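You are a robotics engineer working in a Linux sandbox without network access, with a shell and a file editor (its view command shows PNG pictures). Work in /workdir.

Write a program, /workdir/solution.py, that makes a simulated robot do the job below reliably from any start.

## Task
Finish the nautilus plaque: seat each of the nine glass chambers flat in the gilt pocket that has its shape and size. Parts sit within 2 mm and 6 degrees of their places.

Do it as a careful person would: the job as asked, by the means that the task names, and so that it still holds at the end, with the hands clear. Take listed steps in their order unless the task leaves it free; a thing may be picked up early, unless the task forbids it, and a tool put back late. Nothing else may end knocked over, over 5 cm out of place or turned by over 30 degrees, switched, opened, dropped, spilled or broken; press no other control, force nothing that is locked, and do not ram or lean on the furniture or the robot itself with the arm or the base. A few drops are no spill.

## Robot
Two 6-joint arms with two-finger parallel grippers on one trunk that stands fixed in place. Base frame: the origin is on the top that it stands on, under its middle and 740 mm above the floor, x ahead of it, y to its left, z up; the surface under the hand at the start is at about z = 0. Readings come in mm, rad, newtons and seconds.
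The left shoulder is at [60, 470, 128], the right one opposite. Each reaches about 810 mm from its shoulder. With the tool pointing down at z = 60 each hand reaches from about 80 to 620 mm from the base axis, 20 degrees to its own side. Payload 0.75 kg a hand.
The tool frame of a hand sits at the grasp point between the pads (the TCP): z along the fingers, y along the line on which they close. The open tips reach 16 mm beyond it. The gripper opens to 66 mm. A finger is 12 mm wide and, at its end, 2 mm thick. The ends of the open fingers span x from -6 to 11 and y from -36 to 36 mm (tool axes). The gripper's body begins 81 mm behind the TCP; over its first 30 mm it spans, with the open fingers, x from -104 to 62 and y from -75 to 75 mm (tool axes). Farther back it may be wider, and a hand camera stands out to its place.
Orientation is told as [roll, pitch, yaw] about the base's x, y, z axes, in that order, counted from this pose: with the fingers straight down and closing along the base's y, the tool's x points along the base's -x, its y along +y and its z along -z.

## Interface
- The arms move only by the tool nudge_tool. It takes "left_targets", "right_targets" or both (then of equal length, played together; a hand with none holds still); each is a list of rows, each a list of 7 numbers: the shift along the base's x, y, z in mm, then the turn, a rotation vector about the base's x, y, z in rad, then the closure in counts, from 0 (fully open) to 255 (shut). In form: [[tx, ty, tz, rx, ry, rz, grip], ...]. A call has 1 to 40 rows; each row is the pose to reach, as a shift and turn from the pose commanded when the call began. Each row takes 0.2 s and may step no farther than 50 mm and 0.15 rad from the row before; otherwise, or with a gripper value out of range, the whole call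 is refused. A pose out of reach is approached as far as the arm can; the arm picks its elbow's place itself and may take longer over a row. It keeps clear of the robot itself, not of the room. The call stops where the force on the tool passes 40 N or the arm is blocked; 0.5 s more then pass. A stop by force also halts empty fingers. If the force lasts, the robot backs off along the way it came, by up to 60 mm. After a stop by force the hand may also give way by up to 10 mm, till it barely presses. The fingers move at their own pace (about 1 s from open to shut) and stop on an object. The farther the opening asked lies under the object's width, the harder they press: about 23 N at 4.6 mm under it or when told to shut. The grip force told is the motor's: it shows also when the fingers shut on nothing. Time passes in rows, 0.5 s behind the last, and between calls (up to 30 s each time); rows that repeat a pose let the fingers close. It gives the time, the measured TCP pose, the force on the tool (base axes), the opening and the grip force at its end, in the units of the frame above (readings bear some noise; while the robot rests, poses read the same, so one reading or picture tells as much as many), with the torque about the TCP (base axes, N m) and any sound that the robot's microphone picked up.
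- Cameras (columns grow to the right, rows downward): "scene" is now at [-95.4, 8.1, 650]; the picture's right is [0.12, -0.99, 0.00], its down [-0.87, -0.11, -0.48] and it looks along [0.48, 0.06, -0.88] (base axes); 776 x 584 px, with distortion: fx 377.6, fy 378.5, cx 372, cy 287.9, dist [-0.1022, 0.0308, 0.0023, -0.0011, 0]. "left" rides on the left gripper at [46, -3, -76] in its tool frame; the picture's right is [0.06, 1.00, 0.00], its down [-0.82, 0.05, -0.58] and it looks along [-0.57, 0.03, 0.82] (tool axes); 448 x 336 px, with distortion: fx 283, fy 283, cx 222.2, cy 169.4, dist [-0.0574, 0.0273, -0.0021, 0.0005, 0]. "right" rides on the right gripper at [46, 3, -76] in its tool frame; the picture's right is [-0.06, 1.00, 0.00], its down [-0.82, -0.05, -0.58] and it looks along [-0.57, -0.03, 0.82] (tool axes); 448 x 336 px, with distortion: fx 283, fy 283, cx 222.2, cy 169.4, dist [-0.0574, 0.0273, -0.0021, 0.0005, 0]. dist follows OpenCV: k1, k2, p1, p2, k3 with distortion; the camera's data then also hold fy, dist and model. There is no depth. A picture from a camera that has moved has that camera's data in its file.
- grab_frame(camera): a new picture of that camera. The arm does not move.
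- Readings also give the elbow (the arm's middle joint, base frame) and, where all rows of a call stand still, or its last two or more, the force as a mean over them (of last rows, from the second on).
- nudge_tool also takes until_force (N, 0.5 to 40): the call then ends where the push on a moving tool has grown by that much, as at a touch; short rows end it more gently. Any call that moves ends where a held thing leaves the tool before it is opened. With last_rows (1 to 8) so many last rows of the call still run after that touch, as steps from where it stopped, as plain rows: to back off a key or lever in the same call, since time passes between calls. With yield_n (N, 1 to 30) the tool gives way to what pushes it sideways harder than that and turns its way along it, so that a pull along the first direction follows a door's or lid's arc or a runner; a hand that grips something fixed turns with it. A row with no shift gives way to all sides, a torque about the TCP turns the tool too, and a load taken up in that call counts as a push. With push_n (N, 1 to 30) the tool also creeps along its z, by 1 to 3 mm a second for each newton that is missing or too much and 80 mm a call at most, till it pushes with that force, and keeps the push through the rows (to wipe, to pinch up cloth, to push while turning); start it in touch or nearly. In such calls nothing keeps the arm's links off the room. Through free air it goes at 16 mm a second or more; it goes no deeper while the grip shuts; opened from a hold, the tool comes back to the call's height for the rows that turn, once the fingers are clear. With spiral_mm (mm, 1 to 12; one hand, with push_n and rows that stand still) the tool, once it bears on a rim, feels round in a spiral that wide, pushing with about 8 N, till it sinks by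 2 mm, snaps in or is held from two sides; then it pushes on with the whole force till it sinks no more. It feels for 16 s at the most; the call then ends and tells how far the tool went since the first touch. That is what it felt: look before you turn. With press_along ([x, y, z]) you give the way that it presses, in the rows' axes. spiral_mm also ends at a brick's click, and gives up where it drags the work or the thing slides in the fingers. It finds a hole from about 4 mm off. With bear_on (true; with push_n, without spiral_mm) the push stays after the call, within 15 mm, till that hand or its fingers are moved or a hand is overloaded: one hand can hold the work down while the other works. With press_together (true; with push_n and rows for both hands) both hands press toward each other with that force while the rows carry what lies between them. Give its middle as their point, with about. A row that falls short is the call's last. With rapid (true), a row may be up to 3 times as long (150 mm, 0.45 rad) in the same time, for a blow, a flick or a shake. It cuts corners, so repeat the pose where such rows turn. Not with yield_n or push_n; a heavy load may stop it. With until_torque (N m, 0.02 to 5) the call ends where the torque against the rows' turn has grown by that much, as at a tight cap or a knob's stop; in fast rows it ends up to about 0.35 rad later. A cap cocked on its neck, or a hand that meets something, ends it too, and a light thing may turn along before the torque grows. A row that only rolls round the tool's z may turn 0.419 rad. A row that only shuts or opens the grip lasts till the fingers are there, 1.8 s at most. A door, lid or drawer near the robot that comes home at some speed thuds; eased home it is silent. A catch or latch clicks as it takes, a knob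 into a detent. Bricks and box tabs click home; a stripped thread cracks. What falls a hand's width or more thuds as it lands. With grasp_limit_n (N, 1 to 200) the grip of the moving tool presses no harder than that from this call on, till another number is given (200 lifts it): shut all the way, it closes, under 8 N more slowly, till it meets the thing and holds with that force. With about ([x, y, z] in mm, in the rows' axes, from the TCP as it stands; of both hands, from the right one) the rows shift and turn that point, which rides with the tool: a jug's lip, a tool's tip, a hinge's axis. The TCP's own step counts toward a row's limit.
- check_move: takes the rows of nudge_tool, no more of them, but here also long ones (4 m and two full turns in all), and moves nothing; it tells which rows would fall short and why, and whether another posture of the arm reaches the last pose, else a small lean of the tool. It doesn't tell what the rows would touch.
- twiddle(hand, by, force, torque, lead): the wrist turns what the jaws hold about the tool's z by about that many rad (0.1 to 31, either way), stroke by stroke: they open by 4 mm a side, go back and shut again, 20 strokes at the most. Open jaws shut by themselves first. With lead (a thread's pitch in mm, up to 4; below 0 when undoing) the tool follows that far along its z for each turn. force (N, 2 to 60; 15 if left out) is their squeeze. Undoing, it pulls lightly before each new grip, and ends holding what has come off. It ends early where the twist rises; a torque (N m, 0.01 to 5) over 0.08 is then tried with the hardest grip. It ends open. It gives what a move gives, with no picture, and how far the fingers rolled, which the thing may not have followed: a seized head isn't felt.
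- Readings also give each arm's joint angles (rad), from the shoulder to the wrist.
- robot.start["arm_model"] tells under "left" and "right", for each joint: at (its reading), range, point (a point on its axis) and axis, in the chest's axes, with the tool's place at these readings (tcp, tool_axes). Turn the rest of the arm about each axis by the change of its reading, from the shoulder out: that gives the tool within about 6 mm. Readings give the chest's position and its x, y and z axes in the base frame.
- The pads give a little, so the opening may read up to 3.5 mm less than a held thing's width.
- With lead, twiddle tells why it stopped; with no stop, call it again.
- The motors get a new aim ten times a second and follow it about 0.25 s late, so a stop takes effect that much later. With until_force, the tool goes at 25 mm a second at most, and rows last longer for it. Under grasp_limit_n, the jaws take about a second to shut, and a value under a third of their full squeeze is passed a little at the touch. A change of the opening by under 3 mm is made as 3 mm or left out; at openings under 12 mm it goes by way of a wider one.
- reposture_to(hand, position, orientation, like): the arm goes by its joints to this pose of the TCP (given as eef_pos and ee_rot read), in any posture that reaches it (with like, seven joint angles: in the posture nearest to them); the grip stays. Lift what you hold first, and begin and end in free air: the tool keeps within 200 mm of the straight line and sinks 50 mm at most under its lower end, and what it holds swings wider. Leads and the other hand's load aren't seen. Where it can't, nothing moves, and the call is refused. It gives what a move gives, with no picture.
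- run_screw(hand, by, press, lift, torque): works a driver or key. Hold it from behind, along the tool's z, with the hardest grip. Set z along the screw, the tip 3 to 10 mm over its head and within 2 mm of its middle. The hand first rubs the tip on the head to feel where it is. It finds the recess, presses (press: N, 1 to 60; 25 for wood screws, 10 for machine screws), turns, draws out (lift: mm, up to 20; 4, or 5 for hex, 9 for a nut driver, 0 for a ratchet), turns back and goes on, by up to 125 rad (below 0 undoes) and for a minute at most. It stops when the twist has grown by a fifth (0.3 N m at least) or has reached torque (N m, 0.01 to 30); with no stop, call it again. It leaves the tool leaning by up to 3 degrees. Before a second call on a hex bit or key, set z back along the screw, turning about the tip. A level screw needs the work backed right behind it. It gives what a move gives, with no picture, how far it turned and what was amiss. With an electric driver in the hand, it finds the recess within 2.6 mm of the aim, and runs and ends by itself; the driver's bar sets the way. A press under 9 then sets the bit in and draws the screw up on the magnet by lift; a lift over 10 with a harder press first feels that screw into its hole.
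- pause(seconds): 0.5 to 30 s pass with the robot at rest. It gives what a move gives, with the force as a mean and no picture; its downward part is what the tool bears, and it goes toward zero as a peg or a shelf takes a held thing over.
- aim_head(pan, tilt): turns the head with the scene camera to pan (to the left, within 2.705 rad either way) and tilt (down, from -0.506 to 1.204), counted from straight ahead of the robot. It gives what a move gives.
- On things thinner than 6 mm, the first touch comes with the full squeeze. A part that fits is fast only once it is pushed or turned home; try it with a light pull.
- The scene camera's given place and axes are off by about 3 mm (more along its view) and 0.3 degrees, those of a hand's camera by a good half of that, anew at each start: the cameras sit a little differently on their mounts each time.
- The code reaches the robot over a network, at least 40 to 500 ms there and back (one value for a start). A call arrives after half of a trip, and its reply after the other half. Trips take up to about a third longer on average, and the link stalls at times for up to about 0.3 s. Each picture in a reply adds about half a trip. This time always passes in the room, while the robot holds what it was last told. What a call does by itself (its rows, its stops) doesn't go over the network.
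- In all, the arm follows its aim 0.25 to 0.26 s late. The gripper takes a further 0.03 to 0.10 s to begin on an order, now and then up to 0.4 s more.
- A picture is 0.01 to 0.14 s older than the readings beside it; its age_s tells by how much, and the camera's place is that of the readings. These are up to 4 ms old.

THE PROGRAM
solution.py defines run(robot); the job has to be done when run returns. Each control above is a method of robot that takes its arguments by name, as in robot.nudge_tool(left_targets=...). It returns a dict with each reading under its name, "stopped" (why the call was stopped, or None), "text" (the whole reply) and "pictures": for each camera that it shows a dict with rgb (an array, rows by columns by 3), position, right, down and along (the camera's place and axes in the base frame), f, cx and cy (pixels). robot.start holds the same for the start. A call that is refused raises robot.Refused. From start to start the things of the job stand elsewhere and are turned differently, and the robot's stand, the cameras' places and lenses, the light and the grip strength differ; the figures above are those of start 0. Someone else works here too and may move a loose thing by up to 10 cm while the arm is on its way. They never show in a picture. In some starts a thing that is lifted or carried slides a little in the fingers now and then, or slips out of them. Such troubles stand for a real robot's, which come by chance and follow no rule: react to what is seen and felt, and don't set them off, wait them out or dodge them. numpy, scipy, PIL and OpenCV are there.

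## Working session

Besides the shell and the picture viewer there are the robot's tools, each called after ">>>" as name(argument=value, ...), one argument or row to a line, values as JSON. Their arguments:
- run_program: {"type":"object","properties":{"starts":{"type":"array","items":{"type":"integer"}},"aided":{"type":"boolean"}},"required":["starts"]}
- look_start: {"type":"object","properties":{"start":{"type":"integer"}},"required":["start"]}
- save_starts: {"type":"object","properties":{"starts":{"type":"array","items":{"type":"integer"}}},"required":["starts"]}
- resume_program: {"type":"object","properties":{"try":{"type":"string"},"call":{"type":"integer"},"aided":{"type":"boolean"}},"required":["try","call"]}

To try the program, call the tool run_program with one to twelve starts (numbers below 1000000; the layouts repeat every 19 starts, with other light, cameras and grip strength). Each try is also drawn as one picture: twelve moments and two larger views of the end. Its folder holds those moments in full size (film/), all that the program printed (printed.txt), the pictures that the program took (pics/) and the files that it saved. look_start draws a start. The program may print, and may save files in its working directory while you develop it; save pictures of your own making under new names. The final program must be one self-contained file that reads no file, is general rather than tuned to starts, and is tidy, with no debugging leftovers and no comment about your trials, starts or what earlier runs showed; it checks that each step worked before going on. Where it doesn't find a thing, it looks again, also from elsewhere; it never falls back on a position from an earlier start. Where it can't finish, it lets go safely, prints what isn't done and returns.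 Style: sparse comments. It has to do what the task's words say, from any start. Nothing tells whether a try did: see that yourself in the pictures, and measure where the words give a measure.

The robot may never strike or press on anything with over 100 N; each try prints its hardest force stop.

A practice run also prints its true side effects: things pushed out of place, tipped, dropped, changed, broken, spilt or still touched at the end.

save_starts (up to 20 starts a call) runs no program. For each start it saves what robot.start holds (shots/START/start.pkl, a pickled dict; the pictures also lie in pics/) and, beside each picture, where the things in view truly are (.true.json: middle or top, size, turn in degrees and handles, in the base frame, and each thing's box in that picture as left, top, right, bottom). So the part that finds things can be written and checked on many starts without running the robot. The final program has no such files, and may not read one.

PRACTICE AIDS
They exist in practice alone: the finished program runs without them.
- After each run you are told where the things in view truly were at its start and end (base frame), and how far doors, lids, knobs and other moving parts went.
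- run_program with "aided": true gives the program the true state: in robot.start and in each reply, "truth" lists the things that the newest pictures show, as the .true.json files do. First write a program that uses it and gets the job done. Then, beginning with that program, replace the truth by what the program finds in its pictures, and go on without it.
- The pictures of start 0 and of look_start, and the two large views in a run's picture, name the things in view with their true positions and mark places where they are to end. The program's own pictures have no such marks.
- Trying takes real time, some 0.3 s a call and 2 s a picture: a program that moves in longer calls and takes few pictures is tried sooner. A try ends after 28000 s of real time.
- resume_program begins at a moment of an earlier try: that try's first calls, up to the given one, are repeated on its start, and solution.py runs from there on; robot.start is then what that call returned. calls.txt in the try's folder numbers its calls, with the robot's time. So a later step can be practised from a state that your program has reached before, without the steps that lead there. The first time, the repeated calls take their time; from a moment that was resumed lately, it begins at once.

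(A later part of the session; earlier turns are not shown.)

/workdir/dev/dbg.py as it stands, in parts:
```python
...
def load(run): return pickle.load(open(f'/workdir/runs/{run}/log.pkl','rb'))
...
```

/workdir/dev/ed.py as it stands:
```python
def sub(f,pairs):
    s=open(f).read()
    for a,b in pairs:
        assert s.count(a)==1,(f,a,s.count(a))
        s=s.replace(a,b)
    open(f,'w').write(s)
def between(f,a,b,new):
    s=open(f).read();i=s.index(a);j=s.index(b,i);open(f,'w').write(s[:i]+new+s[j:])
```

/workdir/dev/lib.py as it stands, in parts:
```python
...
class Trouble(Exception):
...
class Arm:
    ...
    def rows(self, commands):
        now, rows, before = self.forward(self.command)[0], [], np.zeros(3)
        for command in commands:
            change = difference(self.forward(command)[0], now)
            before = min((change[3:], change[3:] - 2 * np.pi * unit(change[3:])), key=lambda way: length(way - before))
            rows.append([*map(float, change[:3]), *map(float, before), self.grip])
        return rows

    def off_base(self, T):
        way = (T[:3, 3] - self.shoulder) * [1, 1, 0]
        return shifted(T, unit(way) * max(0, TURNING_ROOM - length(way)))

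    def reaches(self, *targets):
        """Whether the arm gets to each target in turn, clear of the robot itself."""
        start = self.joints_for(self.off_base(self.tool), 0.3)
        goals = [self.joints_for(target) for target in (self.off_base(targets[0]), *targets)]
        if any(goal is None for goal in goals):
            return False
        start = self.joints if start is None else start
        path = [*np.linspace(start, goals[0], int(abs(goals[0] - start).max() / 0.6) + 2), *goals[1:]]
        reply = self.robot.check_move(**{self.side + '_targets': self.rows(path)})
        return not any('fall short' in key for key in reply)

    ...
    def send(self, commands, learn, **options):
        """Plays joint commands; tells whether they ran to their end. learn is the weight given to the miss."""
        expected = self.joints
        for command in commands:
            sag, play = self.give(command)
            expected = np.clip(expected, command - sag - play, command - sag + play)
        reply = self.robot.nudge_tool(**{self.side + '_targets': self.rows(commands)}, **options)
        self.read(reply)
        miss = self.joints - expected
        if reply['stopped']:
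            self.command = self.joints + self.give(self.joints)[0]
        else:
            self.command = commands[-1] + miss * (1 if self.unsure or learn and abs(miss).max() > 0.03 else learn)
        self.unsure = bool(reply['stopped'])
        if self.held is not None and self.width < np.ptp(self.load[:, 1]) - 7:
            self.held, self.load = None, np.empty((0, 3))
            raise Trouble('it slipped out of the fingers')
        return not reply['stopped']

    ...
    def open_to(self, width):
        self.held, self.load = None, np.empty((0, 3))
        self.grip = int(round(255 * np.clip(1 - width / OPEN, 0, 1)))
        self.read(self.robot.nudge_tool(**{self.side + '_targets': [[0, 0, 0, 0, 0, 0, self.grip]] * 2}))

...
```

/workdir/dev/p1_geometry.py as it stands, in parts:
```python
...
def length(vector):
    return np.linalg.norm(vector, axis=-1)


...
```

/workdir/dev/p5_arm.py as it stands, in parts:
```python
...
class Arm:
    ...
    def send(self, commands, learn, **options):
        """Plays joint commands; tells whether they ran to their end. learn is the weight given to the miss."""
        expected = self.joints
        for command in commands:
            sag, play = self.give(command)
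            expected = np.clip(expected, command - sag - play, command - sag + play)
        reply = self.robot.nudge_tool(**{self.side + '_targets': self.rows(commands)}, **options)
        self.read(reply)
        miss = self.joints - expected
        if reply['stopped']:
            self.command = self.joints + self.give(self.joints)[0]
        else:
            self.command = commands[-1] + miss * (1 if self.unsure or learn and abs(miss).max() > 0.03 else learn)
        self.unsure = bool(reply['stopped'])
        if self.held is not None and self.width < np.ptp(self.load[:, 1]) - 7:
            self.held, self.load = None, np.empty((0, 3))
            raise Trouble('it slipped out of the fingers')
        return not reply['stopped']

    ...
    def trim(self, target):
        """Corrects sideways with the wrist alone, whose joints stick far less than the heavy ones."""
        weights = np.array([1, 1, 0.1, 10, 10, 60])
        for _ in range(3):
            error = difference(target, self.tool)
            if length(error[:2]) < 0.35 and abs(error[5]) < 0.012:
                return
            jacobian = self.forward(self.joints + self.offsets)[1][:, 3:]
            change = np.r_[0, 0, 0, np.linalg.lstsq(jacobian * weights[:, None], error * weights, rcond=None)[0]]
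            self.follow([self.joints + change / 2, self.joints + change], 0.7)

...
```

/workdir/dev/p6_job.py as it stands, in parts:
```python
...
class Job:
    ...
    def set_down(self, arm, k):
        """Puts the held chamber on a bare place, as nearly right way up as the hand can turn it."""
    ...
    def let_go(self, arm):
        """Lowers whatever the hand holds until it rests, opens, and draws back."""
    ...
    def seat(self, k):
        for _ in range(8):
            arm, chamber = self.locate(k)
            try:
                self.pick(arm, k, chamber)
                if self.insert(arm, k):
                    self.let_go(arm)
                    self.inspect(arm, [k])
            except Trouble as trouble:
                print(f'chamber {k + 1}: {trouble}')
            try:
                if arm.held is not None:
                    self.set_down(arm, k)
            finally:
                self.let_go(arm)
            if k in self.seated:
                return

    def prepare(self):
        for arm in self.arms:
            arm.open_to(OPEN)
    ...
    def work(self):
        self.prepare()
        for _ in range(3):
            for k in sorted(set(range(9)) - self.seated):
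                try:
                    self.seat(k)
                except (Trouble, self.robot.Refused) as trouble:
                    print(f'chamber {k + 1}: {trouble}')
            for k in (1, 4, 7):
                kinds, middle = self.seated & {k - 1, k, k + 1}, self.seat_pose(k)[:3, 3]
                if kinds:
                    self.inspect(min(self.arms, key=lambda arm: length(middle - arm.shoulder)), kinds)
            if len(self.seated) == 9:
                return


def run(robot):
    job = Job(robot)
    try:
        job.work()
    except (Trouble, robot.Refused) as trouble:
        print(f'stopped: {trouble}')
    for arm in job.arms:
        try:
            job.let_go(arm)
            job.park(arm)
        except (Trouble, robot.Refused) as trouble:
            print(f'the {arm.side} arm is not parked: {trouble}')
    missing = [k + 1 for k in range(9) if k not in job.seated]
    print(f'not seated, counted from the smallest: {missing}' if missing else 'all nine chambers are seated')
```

```bash
cd /workdir/dev; cat p4_chambers.py p9_debug.py; cat build.sh; ls ../runs | tail
```

```text
# ---------------------------------------------------------------- the chambers

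# log(red / green) and log(blue / green) in neutral light
HUES = np.array([(-0.80, -0.07), (-0.85, -0.07), (-0.83, -0.06), (-0.64, 0.16), (-0.38, 0.10),
                 (-0.41, -0.20), (-0.19, -0.20), (0.0, -0.03), (0.27, -0.60)])
WOOD = np.array([0.33, -0.47])
WHITE, AMBER = 7, 8


def chroma(view):
    return view.log[..., [0, 2]] - view.log[..., 1:2]


def off_hue(colours, hue, palest, deepest):
    amount = np.clip(colours @ hue / (hue @ hue), palest, deepest)
    return length(colours - amount[..., None] * hue)


def colour_cast(view):
    """The tint of light and camera, judged by the wood in the picture."""
    colours = chroma(view)[::4, ::4][view.clear[::4, ::4] > 0]
    wood = colours[(off_hue(colours, WOOD, 0.4, 1.3) < 0.09)]
    side = unit(WOOD[::-1] * (1, -1))
    return side * np.median(wood @ side) if len(wood) > 300 else np.zeros(2)


def likeness(view, k):
    """How much each pixel looks like chamber k, from 0 to 1."""
    colours = blur(chroma(view), 0.7) - colour_cast(view)
    own = off_hue(colours, HUES[k], 0.7 if k == AMBER else 0.45, 1.6)
    wood = off_hue(colours, WOOD, 0.25, 1.6)
    like = np.clip(0.5 + (wood - own) / (0.07 if k == AMBER else 0.12), 0, 1) * np.clip(2 - own / 0.1, 0, 1)
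    brightness = view.log[..., 1] - np.median(view.log[..., 1][view.clear > 0])
    return (like * np.clip((brightness + (0.3 if k == WHITE else 1.6)) / 0.3, 0, 1)).astype(np.float32)


def chamber_edges():
    """Points on a chamber's edges: two corners, the fraction between them, two faces, the share of the edge,
    and the point across the side face."""
    rows = []
    for e, count in enumerate((6, 2, 2, 2, 2, 6, 3)):
        following = (e + 1) % 7
        for u in (np.arange(count) + 0.7) / (count + 0.4):
            rows += [(e, following, u, e, 7, 1 / count, len(rows) + 1), (e + 7, following + 7, u, e, 8, 1 / count, len(rows))]
        for u in (0.25, 0.5, 0.75):
            rows.append((e, e + 7, u, (e - 1) % 7, e, 1 / 3, len(rows)))
    return [np.array(column) for column in zip(*rows)]


CHAMBER_EDGES = chamber_edges()
CORNERS = np.array([chamber.corners for chamber in CHAMBERS])
NORMALS = np.array([chamber.normals for chamber in CHAMBERS])


def measure_chambers(view, like, kinds, poses, reach):
    """Seeks the edges of posed chambers within reach pixels; like tells which pixels have their colour."""
    first, second, fraction, face_a, face_b, share, twin = CHAMBER_EDGES
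    corners = apply(poses, CORNERS[kinds])
    faces = NORMALS[kinds] @ np.swapaxes(poses[:, :3, :3], 1, 2)
    edges = corners[:, second] - corners[:, first]
    points = corners[:, first] + edges * fraction[:, None]
    sight = view.camera[:3, 3] - points
    a, b = (faces[:, face_a] * unit(sight)).sum(-1), (faces[:, face_b] * unit(sight)).sum(-1)
    breadth = np.minimum(a, b) * THICK * view.focal[0] / length(sight)
    sharp = (faces[:, face_a] * faces[:, face_b]).sum(-1) < 0.9
    rim, crease = a * b < 0, sharp & (breadth > np.where((face_b > 6) & (a < b), 3, max(reach, 3)))
    shoulder = (rim * np.sign((a + b) * b))[..., None]
    points -= (BEVEL[face_b % 2] / 2 * (face_b > 6))[:, None] * ((1 - shoulder) * faces[:, face_a] + (1 + shoulder) * faces[:, face_b])
    pixels, across, scale = view.across(points, unit(edges), faces[:, face_a] + faces[:, face_b])
    across *= np.where(crease, np.sign((across * across[:, twin]).sum(-1)), 1)[..., None]

    step = max(0.5, reach / 7)
    gap = 2 if step < 0.8 else 1
    steps = step * np.arange(-int(reach / step) - 1 - 2 * gap, int(reach / step) + 2 + 2 * gap)
    used = (rim | crease) & (points[..., 2] > view.lowest)
    lines = pixels[used][:, None] + across[used][:, None] * steps[:, None]
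    colour, like, clear = (sample(layer, lines) for layer in (view.smooth, like, view.clear))
    inside, outside = like[:, :-4 * gap], like[:, 4 * gap:]
    fitting = np.maximum(inside - outside, np.where(rim[used][:, None], 0.25 * inside, 0.6 * np.maximum(inside, outside)))
    clear = np.minimum(clear[:, gap:-3 * gap], clear[:, 3 * gap:-gap])
    contrast, response = np.zeros((2,) + used.shape + clear.shape[1:], np.float32)
    contrast[used] = length((colour[:, 3 * gap:-gap] - colour[:, gap:-3 * gap]) / (colour.mean(1, keepdims=True) + 12))
    response[used] = contrast[used] / (contrast[used] + 0.12) * (0.15 + 0.85 * fitting) * clear

    # The two edges of a narrow side face are sought together, lest one be taken for the other.
    narrow = crease & used & used[:, twin] & (breadth < reach + 1)
    narrow |= narrow[:, twin]
    for layer in (contrast, response):
        layer[narrow] = (layer[narrow] + layer[:, twin][narrow]) / 2
    offsets, strength, span = np.zeros((3,) + used.shape)
    offsets[used], strength[used] = peak(contrast[used], steps[2 * gap:-2 * gap], response[used])
    span[used] = clear[:, clear.shape[1] // 2] > 0.9
    return view.slopes(points, across, poses[:, None, :3, 3]), offsets, strength, span * scale * length(edges) * share, crease


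def fit_chambers(views, colour, kinds, poses, schedule, stiffness, anchored=False):
    """Refines many guesses at once. schedule lists (reach in pixels, guesses kept). Gives kinds, poses, scores, best first."""
    kinds, priors = np.asarray(kinds), poses
    likes = [likeness(view, colour) for view in views]
    for reach, keep in schedule:
        measured = [measure_chambers(view, like, kinds, poses, reach) for view, like in zip(views, likes)]
        slopes, offsets, strength, span, crease = (np.concatenate(column, 1) for column in zip(*measured))
        span, strength = span * np.where(crease, 0.7, 1), np.minimum(strength / 0.4, 1)
        pull = difference(priors, poses) if anchored else np.zeros((len(poses), 6))
        change = robust_step(slopes, offsets, strength ** 2 * span / 12, 0.25 + reach / 6, stiffness, pull)
        miss = offsets - (slopes @ change[..., None])[..., 0]
        agreement = strength * np.exp(-0.5 * (miss / (0.5 + reach / 8)) ** 2)
        scores = ((agreement - 0.3 * crease) * span).sum(1) / ((span * ~crease).sum(1) + 20)
        order = np.argsort(-scores)[:keep]
        kinds, poses, priors, scores = kinds[order], moved(poses, change)[order], priors[order], scores[order]
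    return kinds, poses, scores


def resting_guesses(kinds, spot):
    """Poses of chambers lying on each of their faces, turned all ways, with their middles at a spot."""
    all_kinds, poses = [], []
    for k in kinds:
        chamber = CHAMBERS[k]
        for face in (7, 8, 0, 2, 5, 6):
            rest = Rotation.align_vectors([-UP], [chamber.normals[face]])[0].as_matrix()
            rotations = about('z', np.arange(0, 360, 15 if face == 7 else 20)[:, None]) @ rest
            poses.append(pose(rotations, spot - rotations @ chamber.middle))
            all_kinds += [k] * len(rotations)
    return np.array(all_kinds), np.concatenate(poses)


def colour_spots(views, k, centre, half, height, step=2.0):
    """Places that look like chamber k, as (strength, point), strongest first."""
    total = count = 0
    for view in views:
        like, valid, grid = view.from_above(likeness(view, k), centre, half, step, height)
        total, count = total + like * valid, count + valid
    like = (total / np.maximum(count, 1)).astype(np.float32)
    size = CHAMBERS[k].width / step
    response = blur(like, 0.28 * size) - 0.7 * blur(like, 0.9 * size)
    tops = (response == ndimage.maximum_filter(response, int(size))) & (response > 0.08)
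    return sorted(zip(response[tops], grid[tops]), key=lambda spot: -spot[0])


def identify(views, colour, kinds, spot):
    """The number and pose of the chamber that the views show near spot, or None if they leave doubt."""
    kinds, poses = resting_guesses(kinds, spot)
    schedule = [(16, 500), (14, 500), (11, 300), (9, 150), (7, 80), (6, 60), (5, 40), (4, 30), (3, 20), (3, 20), (2, 20), (2, 20)]
    kinds, poses, scores = fit_chambers(views, colour, kinds, poses, schedule, stiffness_of((4, 4, 1.5), (5, 5, 15)))
    scores = scores - 0.05 * np.maximum(-2 - apply(poses, CORNERS[kinds])[..., 2].min(1), 0)
    best = scores.argmax()
    k, chamber = int(kinds[best]), poses[best]
    apart = difference(poses, chamber)
    rivals = scores[(kinds != k) | (length(apart[:, :3]) > 6) | (length(apart[:, 3:]) > 0.35)]
    if scores[best] < 0.6 or (rivals > scores[best] - 0.06).any():
        return None
    if tilt(chamber) < 7:
        _, flat, score = fit_chambers(views, colour, [k], levelled(chamber, chamber[2, 3])[None], [(3, 1), (2, 1), (2, 1)],
                                      stiffness_of(3, (0.01, 0.01, 5)))
        chamber = flat[0] if score[0] > scores[best] - 0.08 else chamber
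    return k, chamber


def fit_seated(views, k, seat):
    """The pose and score of chamber k at its pocket, whether it lies in it or rides on the rim."""
    changes = np.array([[0, 0, 0, 0, 0, 0], [0, 0, 6, 0, 0, 0]]
                       + [[way * x, way * y, 3, y * lean, -x * lean, 0] for x, y in ((1, 0), (0, 1), (-1, 0), (0, -1))
                          for way, lean in ((2, 0.12), (3, 0.25))], float)
    _, poses, scores = fit_chambers(views, k, [k] * 10, moved(seat, changes), [(r, 10) for r in (6, 4, 3, 2, 2)], stiffness_of(2, 5))
    return poses[0], scores[0]


def offsets_on(*axes):
    """All changes of pose that combine the given values of their six parts."""
    return np.stack(np.meshgrid(*axes, *[0.0] * (6 - len(axes))), -1).reshape(-1, 6)


def fit_lying(view, k, chamber):
    """The pose and score of a chamber in a close view, given a guess that is good to a few mm."""
    leeway = 0.3 if tilt(chamber) < 4 else 1.5
    guesses = moved(chamber, offsets_on(*[np.linspace(-3, 3, 5)] * 2))
    _, poses, scores = fit_chambers([view], k, [k] * len(guesses), guesses, [(5, 25), (4, 12), (3, 6), (2, 6), (2, 6)],
                                    stiffness_of((3, 3, 1), (leeway, leeway, 3)), anchored=True)
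    return poses[0], scores[0]


def fit_held(view, k, tool, held, leeway):
    """The pose and score of a held chamber, which may have slid or turned between the pads."""
    fits = []
    for pitches, spread in (([0], leeway), ([-0.3, -0.15, 0.15, 0.3], 8)):
        guesses = tool @ moved(held, offsets_on(np.linspace(-8, 8, 9), 0, [-3, 0, 3], 0, pitches))
        fits.append(fit_chambers([view], k, [k] * len(guesses), guesses, [(6, 40), (5, 20), (4, 10), (3, 6), (2, 6), (2, 6)],
                                 stiffness_of((2, 0.5, 1.5), (0.3, spread, 1.5), tool[:3, :3]), anchored=True))
    _, poses, scores = fits[int(fits[1][2][0] > fits[0][2][0] + 0.15)]
    return poses[0], scores[0]


def squared(held, grip):
    """A chamber's pose in the tool's frame once the jaws have centred it and squared it to the planned grip."""
    twist = np.cross(held[:3, :3] @ grip[:3, 1], [0, 1, 0])
    held = pose(turn(unit(twist) * np.arcsin(min(length(twist), 1))) @ held[:3, :3], held[:3, 3])
    return shifted(held, [0, -(held @ grip)[1, 3], 0])




import pickle, traceback, time
np.set_printoptions(suppress=True, linewidth=200, precision=2)
LOG, TXT, CTX = [], [], dict(n=0, t=0, truth=None, k=None)
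def say(*a): TXT.append(f"[{CTX['n']} {CTX['t']:.0f}s] " + ' '.join(str(x) for x in a))
class Spy:
    def __init__(s, r): s.r = r; s.start = r.start; s.Refused = r.Refused
    def __getattr__(s, name):
        def call(**kw):
            try: reply = getattr(s.r, name)(**kw)
            except s.r.Refused as e: say('REFUSED', name, e); raise
            if len(PICS) > 200: raise SystemError('too many pictures')
            CTX['n'] += 1; CTX['t'] = reply.get('time_s', CTX['t'])
            if name == 'grab_frame': CTX['truth'] = reply.get('truth')
            if reply.get('stopped'): say('  stopped', name, reply['stopped'], kw.get('until_force'))
            if name == 'check_move' and 'fall short' in reply['text']: say('  check', reply['text'][:160])
            for line in reply.get('text', '').splitlines():
                if 'sound' in line or 'fell short' in line: say('  TEXT', line[:200])
            if name == 'nudge_tool': CTX['force'] = {x: reply[x + '_force'] for x in ('left', 'right')}
            return reply
        return call
_vinit = View.__init__
def vinit(s, picture, camera):
    _vinit(s, picture, camera); s.id = len(PICS); PICS.append(dict(pic=picture, n=CTX['n'], truth=CTX['truth']))
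PICS = []; View.__init__ = vinit
def pack(v): return (v.id, v.camera.copy(), np.packbits(v.clear > 0), v.lowest)
def wrap(owner, name, after):
    f = getattr(owner, name) if not isinstance(owner, dict) else owner[name]
    def g(*a, **kw):
        try: r = f(*a, **kw)
        except Trouble as e: say(name, 'TROUBLE', e); raise
        after(r, *a, **kw); return r
    if isinstance(owner, dict): owner[name] = g
    else: setattr(owner, name, g)
SIZES = [(26, 27), (29, 37), (32, 36), (41, 33), (48, 34), (38, 43), (44, 58), (50, 52), (66, 52)]
def true(k):
    for t in CTX['truth'] or []:
        if t['name'].endswith('chamber') and tuple(int(v) for v in t['size'][:2]) == SIZES[k]: return 'T %s %s %s' % ([int(v) for v in t['centre']], t['yaw'], t.get('tilt'))
    return ''
def deg(d): return np.r_[d[:3], np.degrees(d[3:])]
def a_fit(r, views, colour, kinds, poses, schedule, stiffness, anchored=False):
    import sys
    LOG.append(dict(kind=sys._getframe(2).f_code.co_name, n=CTX['n'], views=[pack(v) for v in views], k=int(r[0][0]), pose=r[1][0], score=r[2][0], prior=poses[0], many=len(poses)))
    CTX.setdefault('scores', []).append(round(float(r[2][0]), 2))
def scores(): return CTX.pop('scores', [])
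wrap(globals(), 'fit_chambers', a_fit)
def a_pl(r, view, plaque, ranges, stiffness):
    LOG.append(dict(kind='plaque', n=CTX['n'], views=[pack(view)], pose=r[0], prior=plaque, score=r[2], count=r[1]))
    say('   plaque pic', view.id, r[1], round(r[2], 2), deg(difference(r[0], plaque)))
wrap(globals(), 'fit_plaque', a_pl)
def a_id(r, views, colour, kinds, spot):
    LOG.append(dict(kind='identify_call', n=CTX['n'], views=[pack(v) for v in views], colour=colour, kinds=kinds, spot=spot, result=r))
    say(' identify pics', [v.id for v in views], kinds, scores(), None if r is None else (r[0], r[1][:3, 3], round(float(tilt(r[1])), 1), 'low', round(float(apply(r[1], CORNERS[r[0]])[:, 2].min()), 1)))
wrap(globals(), 'identify', a_id)
wrap(globals(), 'fit_seated', lambda r, views, k, seat: say(' seated?', k, [v.id for v in views], scores(), deg(difference(r[0], seat)), true(k)))
wrap(Arm, 'calibrate', lambda r, s, *a: say(' cal', s.side, round(r, 1), np.degrees(s.offsets), s.shift))
wrap(Arm, 'settle', lambda r, s, target, *a, **kw: say('   settled', deg(difference(s.tool, target))))
_trim = Arm.trim
def trim(s, target):
    q, e = s.joints, deg(difference(s.tool, target)); _trim(s, target); say('   trimmed', e, '->', deg(difference(s.tool, target)), ((s.joints - q) * 1e3).round())
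Arm.trim = trim
wrap(Arm, 'line', lambda r, s, target, pace=40, learn=0.25, **kw: say('   line', r, pace, learn, deg(difference(s.tool, target)), CTX['force'][s.side]))
wrap(Arm, 'open_to', lambda r, s, w: w == 0 and say('  shut', s.width))
wrap(Job, 'recheck', lambda r, s, arm, k, c: say('  recheck pic', len(PICS) - 1, scores(), deg(difference(r, c)), 'tip', apply(inverse(r) @ arm.tool, TIP), true(k)))
wrap(Job, 'in_hand', lambda r, s, arm, view, k, *a: (r := arm.held) is None or say('  in_hand pic', view.id, scores(), 'at', r[:3, 3] - TIP, 'pitch %.1f' % np.degrees(np.arcsin(r[0, 2])), 'vs seat', deg(difference(arm.tool @ r, s.seat_pose(k))), arm.width, true(k)))
wrap(Job, 'choose_grip', lambda r, s, arm, k, c: say(' grip', arm.side, k, r[0][:3, 0], r[0][:3, 2], round(r[1], 1), r[2]))
wrap(Job, 'fits_seat', lambda r, s, *a: r or say(' does not fit seat'))
wrap(Job, 'survey', lambda r, s, *a: say('survey', r[:2, 3], round(bearing(r[:3, 0])), {k: [p[:2].round().tolist() for p in v[:3]] for k, v in s.spots.items() if k not in s.seated}))
wrap(Job, 'examine', lambda r, s, arm, k, spot: r or say(' examine failed', k, spot))
for name in ('pick', 'insert', 'set_down', 'refind_plaque', 'inspect'):
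    wrap(Job, name, lambda r, s, *a, name=name: say(name.upper(), r if name == 'insert' else sorted(s.seated) if name == 'inspect' else ''))
wrap(Job, 'seat', lambda r, s, k: say('=========== done with', k, k in s.seated))
wrap(Arm, 'look', lambda r, s: PICS[-1].update(side=s.side, read=s.forward(s.joints)[0], tool=s.tool, width=s.width, joints=s.joints))
_run = run
def run(robot):
    t0 = time.time()
    try: _run(Spy(robot))
    except Exception: say(traceback.format_exc()); print(traceback.format_exc()[-600:])
    finally:
        open('trace.txt', 'w').write('\n'.join(TXT) + '\n')
        pickle.dump((PICS, LOG), open('log.pkl', 'wb'))
        print('calls', CTX['n'], 'pics', len(PICS), 'sim', round(CTX['t']), 'real', round(time.time() - t0))
#!/bin/bash
cd /workdir/dev
cat p1_geometry.py p2_view.py p3_plaque.py p4_chambers.py p5_arm.py p6_job.py > lib.py
if [ "$1" == "final" ]; then cp lib.py ../solution.py; else cat lib.py p9_debug.py > ../solution.py; fi
python -c "import sys; sys.path.insert(0,'/workdir'); import solution"
014_start19
014_start20
014_start21
015_start19
015_start21
016_start21
017_start20
017_start21
017_start25
017_start32
```

```bash
cd /workdir/dev; cat > e1.py <<'EOF'
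from ed import *
sub('p5_arm.py', [
("""        expected = self.joints
        for command in commands:""", """        expected, width = self.joints, self.width
        for command in commands:"""),
("self.width < np.ptp(self.load[:, 1]) - 7:", "self.width < width - 5:"),
("length(error[:2]) < 0.35 and abs(error[5]) < 0.012", "length(error[:2]) < 0.5 and abs(error[5]) < 0.015"),
])
sub('p6_job.py', [
("""                print(f'chamber {k + 1}: {trouble}')
            try:
                if arm.held is not None:
                    self.set_down(arm, k)
            finally:
                self.let_go(arm)
""", """                print(f'chamber {k + 1}: {trouble}')
            try:
                if arm.held is not None:
                    self.set_down(arm, k)
            except Trouble as trouble:
                print(f'chamber {k + 1}: {trouble}')
            if arm.grip == 255 and arm.width < 10:
                self.known.pop(k, None)
                self.spots.pop(k, None)
            self.let_go(arm)
"""),
])
EOF
python e1.py; ./build.sh; python mkset.py 017_start20 017_start25 017_start32 2>&1 | tail -3; ls sets | head -20; cat mkset.py
```

```text
017_start20 59 13 18 {'left': array([-3.04,  0.08,  3.64]), 'right': array([-3.1 , -0.37,  5.65])}
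017_start25 71 17 26 {'left': array([-4.24, -0.04,  4.83]), 'right': array([-4.21, -0.34,  4.93])}
017_start32 63 12 18 {'left': array([4.22, 1.82, 5.19]), 'right': array([4.03, 1.65, 2.24])}
013_start19.pkl
015_start19.pkl
015_start21.pkl
017_start20.pkl
017_start25.pkl
017_start32.pkl
# collects views with truth into small files
from dbg import *
import glob,os
for run in sys.argv[1:]:
    PICS,LOG=load(run);H=[];I=[];S=[];seen=set();off=[]
    D={'left':[],'right':[]}
    for l in LOG:
        if 'k' in l and l['score']>.65 and (t:=tr((P:=PICS[l['views'][-1][0]])['truth'],l['k'])) and length((d:=truthpose(l['k'],l['pose'])[0]-t['centre'])[:2])<15: D[P['side']].append(np.r_[t['centre'][:2],d[:2]])
    model=lambda x,p:x[:2]+x[2]*1e-3*(p[...,::-1]-[0,250])*[-1,1]
    X={s:least_squares(lambda x:np.r_[(model(x,np.array(d)[:,:2])-np.array(d)[:,2:]).ravel(),x[2]/30],np.zeros(3),loss='soft_l1').x if d else np.zeros(3) for s,d in D.items()}
    OFF=lambda P,t:np.r_[model(X[P['side']],np.array(t['centre'][:2])),0] if t else np.zeros(3);off=X
    for l in LOG:
        kind={'fit_held':'in_hand','fit_lying':'recheck'}.get(l['kind'],l['kind'])
        if kind in ('in_hand','recheck') and l['views'][0][0] not in seen:
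            p=l['views'][0];seen.add(p[0]);P=PICS[p[0]];t=tr(P['truth'],l['k'])
            if t: H.append(dict(run=run,id=p[0],kind=kind,pic=P['pic'],cam=p[1],tool=P['tool'],k=l['k'],t=t,prior=l['prior'],width=P['width'],off=OFF(P,t),lowest=p[3] if len(p)>3 else -np.inf))
        if kind=='identify_call':
            T=PICS[l['views'][-1][0]]['truth'];c=[(length(np.array(t['centre'][:2])-l['spot'][:2]),k,t) for k in range(9) if (t:=tr(T,k))]
            c=min(c,key=lambda x:x[0]) if c else (99,None,None)
            I.append(dict(run=run,views=[(PICS[p[0]]['pic'],p) for p in l['views']],kinds=l['kinds'],colour=l.get('colour',l['kinds'][0]),spot=l['spot'],k=c[1] if c[0]<25 else None,t=c[2],off=OFF(PICS[l['views'][-1][0]],c[2])))
        if kind=='fit_seated' and l['many'] in (1,10):
            S.append(dict(run=run,views=[(PICS[p[0]]['pic'],p) for p in l['views']],k=l['k'],seat=l['prior'],t=tr(PICS[l['views'][-1][0]]['truth'],l['k'])))
    def thin(L,key):
        c={};o=[]
        for h in L:
            q=key(h);c[q]=c.get(q,0)+1
            if c[q]<=2: o.append(h)
        return o
    H=thin(H,lambda h:(h['k'],h['kind'],tuple(np.array(h['t']['centre'])//3)));I=thin(I,lambda h:(h['k'],len(h['views']),h['t'] and tuple(h['t']['centre'])))
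    os.makedirs('sets',exist_ok=True);pickle.dump((H,I,S),open(f'sets/{run}.pkl','wb'));print(run,len(H),len(I),len(S),off)
```

```bash
cd /workdir/dev; cat > e1.py <<'EOF'
from ed import *
sub('p5_arm.py', [
("""    def off_base(self, T):""", """    def ask(self, control, rows, **options):
        try:
            return control(**{self.side + '_targets': rows}, **options)
        except self.robot.Refused as refusal:
            raise Trouble(f'a move was refused: {refusal}') from refusal

    def off_base(self, T):"""),
("""        reply = self.robot.check_move(**{self.side + '_targets': self.rows(path)})
        return not any('fall short' in key for key in reply)""", """        return not any('fall short' in key for key in self.ask(self.robot.check_move, self.rows(path)))"""),
("self.robot.nudge_tool(**{self.side + '_targets': self.rows(commands)}, **options)", "self.ask(self.robot.nudge_tool, self.rows(commands), **options)"),
("self.robot.nudge_tool(**{self.side + '_targets': [[0, 0, 0, 0, 0, 0, self.grip]] * 2})", "self.ask(self.robot.nudge_tool, [[0, 0, 0, 0, 0, 0, self.grip]] * 2)"),
])
sub('p6_job.py', [
("except (Trouble, self.robot.Refused) as trouble:", "except Trouble as trouble:"),
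("""    except (Trouble, robot.Refused) as trouble:
        print(f'stopped""", """    except Trouble as trouble:
        print(f'stopped"""),
("except (Trouble, robot.Refused) as trouble:", "except Trouble as trouble:"),
])
EOF
python e1.py; ./build.sh; grep -n Refused lib.py
```

```text
655:        except self.robot.Refused as refusal:
```

>>> run_program(
  starts=[44,41,43,46],
  aided=true,
)

```text
start 44: the program ran to its end; ended at 973 s after 519 calls; force stops 0; side effects: none; picture: runs/018_start44/film.png
truly, at the start (base frame, mm): teal glass chamber middle [267.0, 227.0, 16.0], turned -9.0 degrees; teal glass chamber middle [315.0, -260.0, 16.0], turned 146.0 degrees; teal glass chamber middle [171.0, 89.0, 16.0], turned 28.0 degrees; blue glass chamber middle [337.0, -195.0, 16.0], turned -168.0 degrees; blue glass chamber middle [163.0, 193.0, 16.0], turned 57.0 degrees; green glass chamber middle [292.0, 102.0, 16.0], turned -93.0 degrees; white glass chamber middle [152.0, -335.0, 15.0], turned -175.0 degrees; brown glass chamber middle [319.0, 316.0, 14.0], turned 30.0 degrees; nautilus plaque middle [248.0, -55.0, 13.0], turned -90.0 degrees; left glass chamber board middle [248.0, 195.0, 4.0], turned -90.0 degrees; right glass chamber board middle [248.0, -305.0, 4.0], turned -90.0 degrees
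truly, at the end (base frame, mm): teal glass chamber middle [267.0, -92.0, 28.0], turned -90.0 degrees; teal glass chamber middle [292.0, -87.0, 28.0], turned -90.0 degrees; teal glass chamber middle [306.0, -65.0, 28.0], turned -90.0 degrees; blue glass chamber middle [307.0, -29.0, 28.0], turned -90.0 degrees; blue glass chamber middle [291.0, -8.0, 28.0], turned -90.0 degrees; green glass chamber middle [249.0, 1.0, 28.0], turned -90.0 degrees; green glass chamber middle [216.0, -9.0, 28.0], turned -90.0 degrees; white glass chamber middle [198.0, -46.0, 28.0], turned -90.0 degrees; brown glass chamber middle [200.0, -95.0, 28.0], turned -90.0 degrees; right glass chamber board middle [248.0, -305.0, 4.0], turned -90.0 degrees; left glass chamber board middle [248.0, 195.0, 4.0], turned -90.0 degrees
all nine chambers are seated
calls 519 pics 123 sim 973 real 963

start 41: the program ran to its end; ended at 938 s after 479 calls; force stops 0; side effects: none; picture: runs/018_start41/film.png
truly, at the start (base frame, mm): teal glass chamber middle [180.0, 268.0, 16.0], turned 177.0 degrees; teal glass chamber middle [218.0, -233.0, 16.0], turned 169.0 degrees; teal glass chamber middle [308.0, 171.0, 16.0], turned 37.0 degrees; blue glass chamber middle [298.0, -251.0, 16.0], turned 178.0 degrees; blue glass chamber middle [161.0, 336.0, 16.0], turned 50.0 degrees; green glass chamber middle [349.0, -307.0, 13.0], turned 99.0 degrees; green glass chamber middle [334.0, 234.0, 16.0], turned -87.0 degrees; white glass chamber middle [208.0, -360.0, 16.0], turned -80.0 degrees; brown glass chamber middle [330.0, 361.0, 16.0], turned 110.0 degrees; left glass chamber board middle [248.0, 245.0, 4.0], turned -90.0 degrees; right glass chamber board middle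 [248.0, -255.0, 4.0], turned -90.0 degrees
truly, at the end (base frame, mm): teal glass chamber middle [267.0, -41.0, 28.0], turned -90.0 degrees; teal glass chamber middle [292.0, -37.0, 28.0], turned -91.0 degrees; teal glass chamber middle [305.0, -14.0, 28.0], turned -91.0 degrees; blue glass chamber middle [307.0, 21.0, 28.0], turned -90.0 degrees; blue glass chamber middle [291.0, 43.0, 28.0], turned -90.0 degrees; green glass chamber middle [249.0, 50.0, 28.0], turned -90.0 degrees; green glass chamber middle [216.0, 41.0, 28.0], turned -89.0 degrees; white glass chamber middle [199.0, 3.0, 28.0], turned -90.0 degrees; brown glass chamber middle [199.0, -45.0, 28.0], turned -90.0 degrees; right glass chamber board middle [248.0, -255.0, 4.0], turned -90.0 degrees; left glass chamber board middle [248.0, 245.0, 4.0], turned -90.0 degrees
all nine chambers are seated
calls 479 pics 116 sim 938 real 937

start 43: the program ran to its end; ended at 1897 s after 894 calls; force stops 0; side effects: none; picture: runs/018_start43/film.png
truly, at the start (base frame, mm): teal glass chamber middle [198.0, 160.0, 16.0], turned -50.0 degrees; teal glass chamber middle [209.0, -284.0, 16.0], turned -87.0 degrees; teal glass chamber middle [189.0, 226.0, 16.0], turned -104.0 degrees; blue glass chamber middle [142.0, -174.0, 11.0], turned -45.0 degrees; blue glass chamber middle [152.0, 312.0, 14.0], turned -136.0 degrees; green glass chamber middle [236.0, -176.0, 16.0], turned 61.0 degrees; green glass chamber middle [353.0, 152.0, 12.0], turned 152.0 degrees; white glass chamber middle [192.0, -373.0, 16.0], turned -8.0 degrees; brown glass chamber middle [346.0, 318.0, 14.0], turned -55.0 degrees; nautilus plaque middle [248.0, -5.0, 13.0], turned -90.0 degrees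; left glass chamber board middle [248.0, 245.0, 4.0], turned -90.0 degrees; right glass chamber board middle [248.0, -256.0, 4.0], turned -89.0 degrees
truly, at the end (base frame, mm): teal glass chamber middle [268.0, -42.0, 28.0], turned -90.0 degrees; teal glass chamber middle [292.0, -37.0, 28.0], turned -90.0 degrees; teal glass chamber middle [306.0, -15.0, 28.0], turned -90.0 degrees; blue glass chamber middle [306.0, 19.0, 28.0], turned -90.0 degrees; blue glass chamber middle [291.0, 42.0, 28.0], turned -90.0 degrees; green glass chamber middle [248.0, 51.0, 28.0], turned -90.0 degrees; green glass chamber middle [216.0, 41.0, 28.0], turned -90.0 degrees; white glass chamber middle [85.0, -138.0, 8.0], turned 103.0 degrees; brown glass chamber middle [199.0, -45.0, 28.0], turned -90.0 degrees; right glass chamber board middle [248.0, -256.0, 4.0], turned -89.0 degrees; nautilus plaque middle [248.0, -5.0, 13.0], turned -90.0 degrees; left glass chamber board middle [248.0, 245.0, 4.0], turned -90.0 degrees
t
    if arm.reaches(target):
       ~~~~~~~~~~~^^^^^^^^
  File "solution.py", line 670, in reaches
    return not any('fall short' in key for key in self.ask(self.robot.check_move, self.rows(path)))
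                                                  ~~~~~~~~^^^^^^^^^^^^^^^^^^^^^^^^^^^^^^^^^^^^^^^^
  File "solution.py", line 654, in ask
    return control(**{self.side + '_targets': rows}, **options)
  File "solution.py", line 1351, in call
    if len(PICS) > 200: raise SystemError('too many pictures')
                        ^^^^^^^^^^^^^^^^^^^^^^^^^^^^^^^^^^^^^^
SystemError: too many pictures

calls 893 pics 201 sim 1896 real 1566

start 46: the program ran to its end; ended at 891 s after 487 calls; force stops 0; side effects: none; picture: runs/018_start46/film.png
truly, at the start (base frame, mm): teal glass chamber middle [246.0, 177.0, 16.0], turned -37.0 degrees; teal glass chamber middle [160.0, -240.0, 16.0], turned 64.0 degrees; teal glass chamber middle [168.0, 369.0, 13.0], turned -171.0 degrees; blue glass chamber middle [168.0, -155.0, 16.0], turned 63.0 degrees; blue glass chamber middle [312.0, 238.0, 16.0], turned -47.0 degrees; green glass chamber middle [268.0, -176.0, 16.0], turned 172.0 degrees; green glass chamber middle [323.0, 159.0, 16.0], turned 6.0 degrees; white glass chamber middle [248.0, -331.0, 16.0], turned -38.0 degrees; brown glass chamber middle [314.0, 322.0, 16.0], turned 167.0 degrees; left glass chamber board middle [248.0, 245.0, 4.0], turned -90.0 degrees; right glass chamber board middle [248.0, -255.0, 4.0], turned -90.0 degrees
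truly, at the end (base frame, mm): teal glass chamber middle [267.0, -42.0, 28.0], turned -90.0 degrees; teal glass chamber middle [292.0, -37.0, 28.0], turned -90.0 degrees; teal glass chamber middle [305.0, -14.0, 28.0], turned -90.0 degrees; blue glass chamber middle [307.0, 20.0, 28.0], turned -90.0 degrees; blue glass chamber middle [291.0, 42.0, 28.0], turned -90.0 degrees; green glass chamber middle [248.0, 51.0, 28.0], turned -90.0 degrees; green glass chamber middle [216.0, 41.0, 28.0], turned -90.0 degrees; white glass chamber middle [199.0, 3.0, 28.0], turned -90.0 degrees; brown glass chamber middle [199.0, -45.0, 28.0], turned -90.0 degrees; right glass chamber board middle [248.0, -255.0, 4.0], turned -90.0 degrees; left glass chamber board middle [248.0, 245.0, 4.0], turned -90.0 degrees
all nine chambers are seated
calls 487 pics 124 sim 891 real 900
```

```bash
cd /workdir/runs/018_start43; cat printed.txt | head -30; grep -v -E "line True|plaque pic|settled|  check" trace.txt | awk '/done with 6/{f=1} f' | cut -c1-210 | head -90
```

```text
t
    if arm.reaches(target):
       ~~~~~~~~~~~^^^^^^^^
  File "solution.py", line 670, in reaches
    return not any('fall short' in key for key in self.ask(self.robot.check_move, self.rows(path)))
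                                                  ~~~~~~~~^^^^^^^^^^^^^^^^^^^^^^^^^^^^^^^^^^^^^^^^
  File "solution.py", line 654, in ask
    return control(**{self.side + '_targets': rows}, **options)
  File "solution.py", line 1351, in call
    if len(PICS) > 200: raise SystemError('too many pictures')
                        ^^^^^^^^^^^^^^^^^^^^^^^^^^^^^^^^^^^^^^
SystemError: too many pictures

calls 893 pics 201 sim 1896 real 1566
[317 726s] =========== done with 6 True
[333 767s]  identify pics [80, 81] [7, 8] [0.85] (7, array([ 184.43, -370.45,   16.21]), 17.2, 'low', -1.2)
[361 767s]  grip right 7 [ 0.89 -0.08  0.44] [ 0.45  0.13 -0.88] 44.4 12
[367 801s]   recheck pic 82 [0.7] [-1.32 -0.49 -0.96  1.78  1.17 -0.47] tip [-14.81  -6.46  28.9 ] T [192, -373, 16] -8.0 17
[371 808s]   recheck pic 83 [0.94] [ 0.57 -0.08  1.02 -1.77 -1.66  0.76] tip [ 0.12  1.11 -1.04] T [192, -373, 16] -8.0 17
[372 810s]   shut 44.5
[374 813s]   in_hand pic 84 [0.86, 0.86] at [ 0.06 -0.07 -2.43] pitch 28.3 vs seat [ -16.95 -383.44   17.56   15.18  -13.52   81.9 ] 44.5 T [192, -374, 45] -7.0 17
[374 813s] PICK 
[374 813s]  does not fit seat
[374 813s] INSERT False
[384 837s] SET_DOWN 
[392 854s]  identify pics [86, 87] [7, 8] [0.75, 0.72] (7, array([ 401.94, -155.23,    6.84]), 0.0, 'low', -1.2)
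[393 854s]  grip right 7 [ 1. -0.  0.] [ 0.  0. -1.] 44.4 12
[396 862s]   recheck pic 88 [0.82] [-0.11 -0.19  0.74  0.04 -0.05 -0.17] tip [-0.88 -0.44 33.44] T [407, -149, 8] 66.0 0
[400 869s]   recheck pic 89 [0.72] [-0.19  0.09 -0.03  0.1  -0.07  0.3 ] tip [0.2  0.32 1.78] T [407, -149, 8] 66.0 0
[401 872s]   shut 43.5
[403 874s]   in_hand pic 90 [0.73, 0.75] at [-0.46  0.    1.8 ] pitch 0.6 vs seat [ 203.08 -168.85    8.44   -0.6    -0.7   156.02] 43.5 T [408, -150, 38] 66.0 0
[403 874s] PICK 
[403 874s]  does not fit seat
[403 874s] INSERT False
[412 895s] SET_DOWN 
[420 910s]  identify pics [92, 93] [7, 8] [0.73, 0.72] (7, array([  85.08, -145.84,    8.22]), 0.0, 'low', 0.2)
[421 910s]  grip right 7 [ 1. -0.  0.] [ 0.  0. -1.] 44.4 12
[424 919s]   recheck pic 94 [0.77] [-0.04 -0.67  0.82  0.06  0.01  0.1 ] tip [-0.28  0.28 32.97] T [85, -138, 8] 104.0 0
[428 926s]   recheck pic 95 [0.74] [-0.1   0.25 -0.36 -0.01 -0.03  0.39] tip [0.94 0.48 1.84] T [85, -138, 8] 104.0 0
[429 929s]   shut 43.5
[431 931s]   in_hand pic 96 [0.74, 0.74] at [-1.01 -0.02  1.46] pitch 0.0 vs seat [-113.98 -158.54    9.63    0.02   -0.45 -166.13] 43.5 T [86, -139, 37] 104.0 0
[431 931s] PICK 
[431 931s]  does not fit seat
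[431 931s] INSERT False
[440 951s] SET_DOWN 
[448 966s]  identify pics [98, 99] [7, 8] [0.85, 0.81] (7, array([ 401.3 , -153.29,    7.29]), 0.0, 'low', -0.7)
[449 966s]  grip right 7 [ 1. -0.  0.] [ 0.  0. -1.] 44.4 12
[452 974s]   recheck pic 100 [0.83] [-0.27 -0.45  0.55  0.03 -0.03  0.03] tip [ 0.15  0.02 33.29] T [407, -147, 8] 61.0 0
[456 981s]   recheck pic 101 [0.76] [ 0.02  0.41 -0.12  0.14 -0.13  0.16] tip [-0.14  0.56  3.01] T [407, -147, 8] 61.0 0
[458 983s]   recheck pic 102 [0.79] [-0.1  -0.22 -0.23  0.07 -0.05 -0.05] tip [0.05 0.66 1.44] T [407, -147, 8] 61.0 0
[459 986s]   shut 43.5
[461 988s]   in_hand pic 103 [0.81, 0.81] at [-0.12  0.02  1.32] pitch 0.4 vs seat [ 201.54 -165.75    8.01   -0.47   -0.53  151.77] 43.5 T [407, -148, 37] 62.0 0
[461 988s] PICK 
[461 988s]  does not fit seat
[461 988s] INSERT False
[470 1008s] SET_DOWN 
[478 1024s]  identify pics [105, 106] [7, 8] [0.78, 0.76] (7, array([  85.25, -144.88,    8.64]), 0.0, 'low', 0.6)
[479 1024s]  grip right 7 [ 1. -0.  0.] [ 0.  0. -1.] 44.4 12
[482 1032s]   recheck pic 107 [0.75] [-0.13 -0.48  0.35  0.04  0.02  0.28] tip [-0.02 -0.01 32.9 ] T [85, -137, 8] 103.0 0
[486 1039s]   recheck pic 108 [0.77] [ 0.24  0.36 -0.45  0.08  0.04  0.09] tip [ 0.34 -0.67  1.46] T [85, -137, 8] 103.0 0
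[487 1042s]   shut 43.5
[489 1044s]   in_hand pic 109 [0.75, 0.75] at [-0.58 -0.04  1.03] pitch 0.1 vs seat [-115.07 -157.34    8.98    0.23    0.28 -166.8 ] 43.5 T [84, -138, 37] 103.0 0
[489 1044s] PICK 
[489 1044s]  does not fit seat
[489 1044s] INSERT False
[498 1064s] SET_DOWN 
[506 1079s]  identify pics [111, 112] [7, 8] [0.84, 0.83] (7, array([ 400.95, -153.44,    7.48]), 0.0, 'low', -0.5)
[507 1079s]  grip right 7 [ 1. -0.  0.] [ 0.  0. -1.] 44.4 12
[510 1086s]   recheck pic 113 [0.83] [-0.17 -0.18  0.31  0.03 -0.03 -0.19] tip [ 0.17 -0.42 33.55] T [407, -147, 8] 60.0 0
[514 1094s]   recheck pic 114 [0.77] [-0.05  0.11 -0.16  0.09 -0.09  0.09] tip [0.15 0.61 1.31] T [407, -147, 8] 60.0 0
[515 1096s]   shut 43.5
[517 1099s]   in_hand pic 115 [0.83, 0.84] at [-0.31 -0.02  1.41] pitch 0.6 vs seat [ 201.26 -166.93    7.62   -0.27   -0.57  150.77] 43.5 T [407, -149, 37] 61.0 0
[517 1099s] PICK 
[517 1099s]  does not fit seat
[517 1099s] INSERT False
[526 1119s] SET_DOWN 
[534 1134s]  identify pics [117, 118] [7, 8] [0.76, 0.74] (7, array([  85.78, -145.51,    8.26]), 0.0, 'low', 0.3)
[535 1134s]  grip right 7 [ 1. -0.  0.] [ 0.  0. -1.] 44.4 12
[538 1142s]   recheck pic 119 [0.71] [ 0.24 -0.26  0.8  -0.04  0.01 -0.19] tip [ 0.06 -0.02 32.04] T [86, -138, 8] 103.0 0
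[542 1149s]   recheck pic 120 [0.8] [ 0.17  0.12 -0.56  0.06 -0.    0.48] tip [-0.31  0.05  1.5 ] T [86, -138, 8] 103.0 0
[543 1152s]   shut 43.5
[545 1154s]   in_hand pic 121 [0.76, 0.75] at [-0.41 -0.05 -0.2 ] pitch 0.0 vs seat [-112.89 -157.1     8.39   -0.05   -0.2  -165.98] 43.5 T [87, -137, 36] 104.0 0
[545 1154s] PICK 
[545 1154s]  does not fit seat
[545 1154s] INSERT False
[554 1174s] SET_DOWN 
[562 1188s]  identify pics [123, 124] [7, 8] [0.81, 0.78] (7, array([ 400.64, -153.61,    7.3 ]), 0.0, 'low', -0.7)
[563 1188s]  grip right 7 [ 1. -0.  0.] [ 0.  0. -1.] 44.4 12
[566 1196s]   recheck pic 125 [0.83] [-0.22 -0.54  0.38  0.03 -0.04 -0.28] tip [-0.36 -0.47 32.55] T [406, -148, 8] 61.0 0
[570 1203s]   recheck pic 126 [0.74] [-0.1   0.21 -0.19  0.09 -0.09  0.15] tip [-0.29  0.29  1.65] T [406, -148, 8] 61.0 0
[571 1206s]   shut 43.5
[573 1208s]   in_hand pic 127 [0.83, 0.83] at [-0.12 -0.03  0.59] pitch 0.2 vs seat [ 200.39 -166.55    7.75   -0.09   -0.41  151.39] 43.5 T [406, -148, 37] 61.0 0
[573 1208s] PICK 
[573 1208s]  does not fit seat
[573 1208s] INSERT False
[582 1228s] SET_DOWN 
[584 1232s] =========== done with 7 False
[591 1252s]  identify pics [129, 130] [7, 8] [0.74] (8, array([338.46, 329.48,  17.12]), 20.4, 'low', -0.1)
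[592 1252s]  grip left 8 [ 1. -0.  0.] [ 0.  0. -1.] 48.4 12
[595 1263s]   recheck pic 131 [0.74] [ 0.31 -0.2   0.25  1.6   2.86 -0.37] tip [ 1.73  0.05 32.43] T [346, 318, 13] -55.0 21
[599 1270s]   recheck pic 132 [0.68] [-0.06  0.35 -0.24 -1.79 -2.27  0.55] tip [-1.6  -0.16  0.24] T [346, 318, 13] -55.0 21
[600 1272s]   shut 47.7
[602 1274s]   in_hand pic 133 [0.66, 0.66] at [ 1.17 -0.01  0.19] pitch -0.2 vs seat [141.03 359.36  15.7    9.79  21.61  36.53] 47.7 T [347, 317, 40] -55.0 21
[602 1274s] PICK 
```

```bash
cd /workdir/runs/018_start43; grep -n -E "^\[(40[0-9]|43[0-3]) " trace.txt | cut -c1-260 | head -40; grep " cal " trace.txt | cut -c1-200; grep -n "^\[40[2-5]\|^ *40[2-5]" calls.txt | cut -c1-300
```

```text
380:[400 869s]   recheck pic 89 [0.72] [-0.19  0.09 -0.03  0.1  -0.07  0.3 ] tip [0.2  0.32 1.78] T [407, -149, 8] 66.0 0
381:[401 872s]   shut 43.5
382:[402 874s]    line True 12 0.25 [ 0.27 -0.66 -0.7   0.03  0.04  0.03] [1.6, 2.1, -7.8]
383:[403 874s]   in_hand pic 90 [0.73, 0.75] at [-0.46  0.    1.8 ] pitch 0.6 vs seat [ 203.08 -168.85    8.44   -0.6    -0.7   156.02] 43.5 T [408, -150, 38] 66.0 0
384:[403 874s] PICK 
385:[403 874s]  does not fit seat
386:[403 874s] INSERT False
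387:[407 880s]    line True 20 0.25 [ 0.15  0.04 -1.14 -0.02  0.02 -0.01] [1.8, 0.3, -7.5]
388:[408 885s]    line True 30 0.25 [-0.34  0.24 -1.11 -0.05  0.11 -0.16] [-0.2, 9.1, -1.7]
389:[409 888s]    line True 15 0.25 [-0.66  0.03  0.5   0.08  0.15 -0.19] [0.4, 1.8, 2.8]
390:[409 888s]    settled [-0.66  0.03  0.5   0.08  0.15 -0.19]
407:[430 931s]    line True 12 0.25 [ 0.51 -0.32 -1.02 -0.25 -0.08 -0.29] [-0.7, 0.7, -8.3]
408:[431 931s]   in_hand pic 96 [0.74, 0.74] at [-1.01 -0.02  1.46] pitch 0.0 vs seat [-113.98 -158.54    9.63    0.02   -0.45 -166.13] 43.5 T [86, -139, 37] 104.0 0
409:[431 931s] PICK 
410:[431 931s]  does not fit seat
411:[431 931s] INSERT False
[9 24s]  cal left 0.3 [-1.49 -0.15  0.02  3.05  2.16 -0.26] [5.41 2.65 0.07]
[12 32s]  cal left 0.7 [-1.16  0.01 -0.19  3.01  2.39  0.08] [7.68 3.26 0.18]
[16 45s]  cal left 0.7 [-1.29 -0.14  0.06  2.87  2.34 -0.06] [6.57 1.82 0.15]
[19 53s]  cal left 0.8 [-1.01 -0.1  -0.01  2.82  2.33  0.17] [8.43 2.87 0.16]
[23 68s]  cal right 0.1 [ 0.18  0.09  0.04  0.03 -1.26  4.  ] [-2.94  0.1  -0.05]
[26 76s]  cal right 0.4 [ 0.05  0.12  0.01 -0.04 -1.17  3.9 ] [-4.07  0.88 -0.02]
[30 89s]  cal right 0.6 [-0.08  0.19 -0.12 -0.01 -1.19  3.77] [-5.02  0.56 -0.03]
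[33 96s]  cal right 0.6 [ 0.    0.14  0.02 -0.03 -1.28  3.88] [-4.32  0.56  0.25]
402:402 874.5 s nudge_tool
403:403 875.1 s grab_frame
404:404 877.0 s aim_head
405:405 877.5 s grab_frame
```

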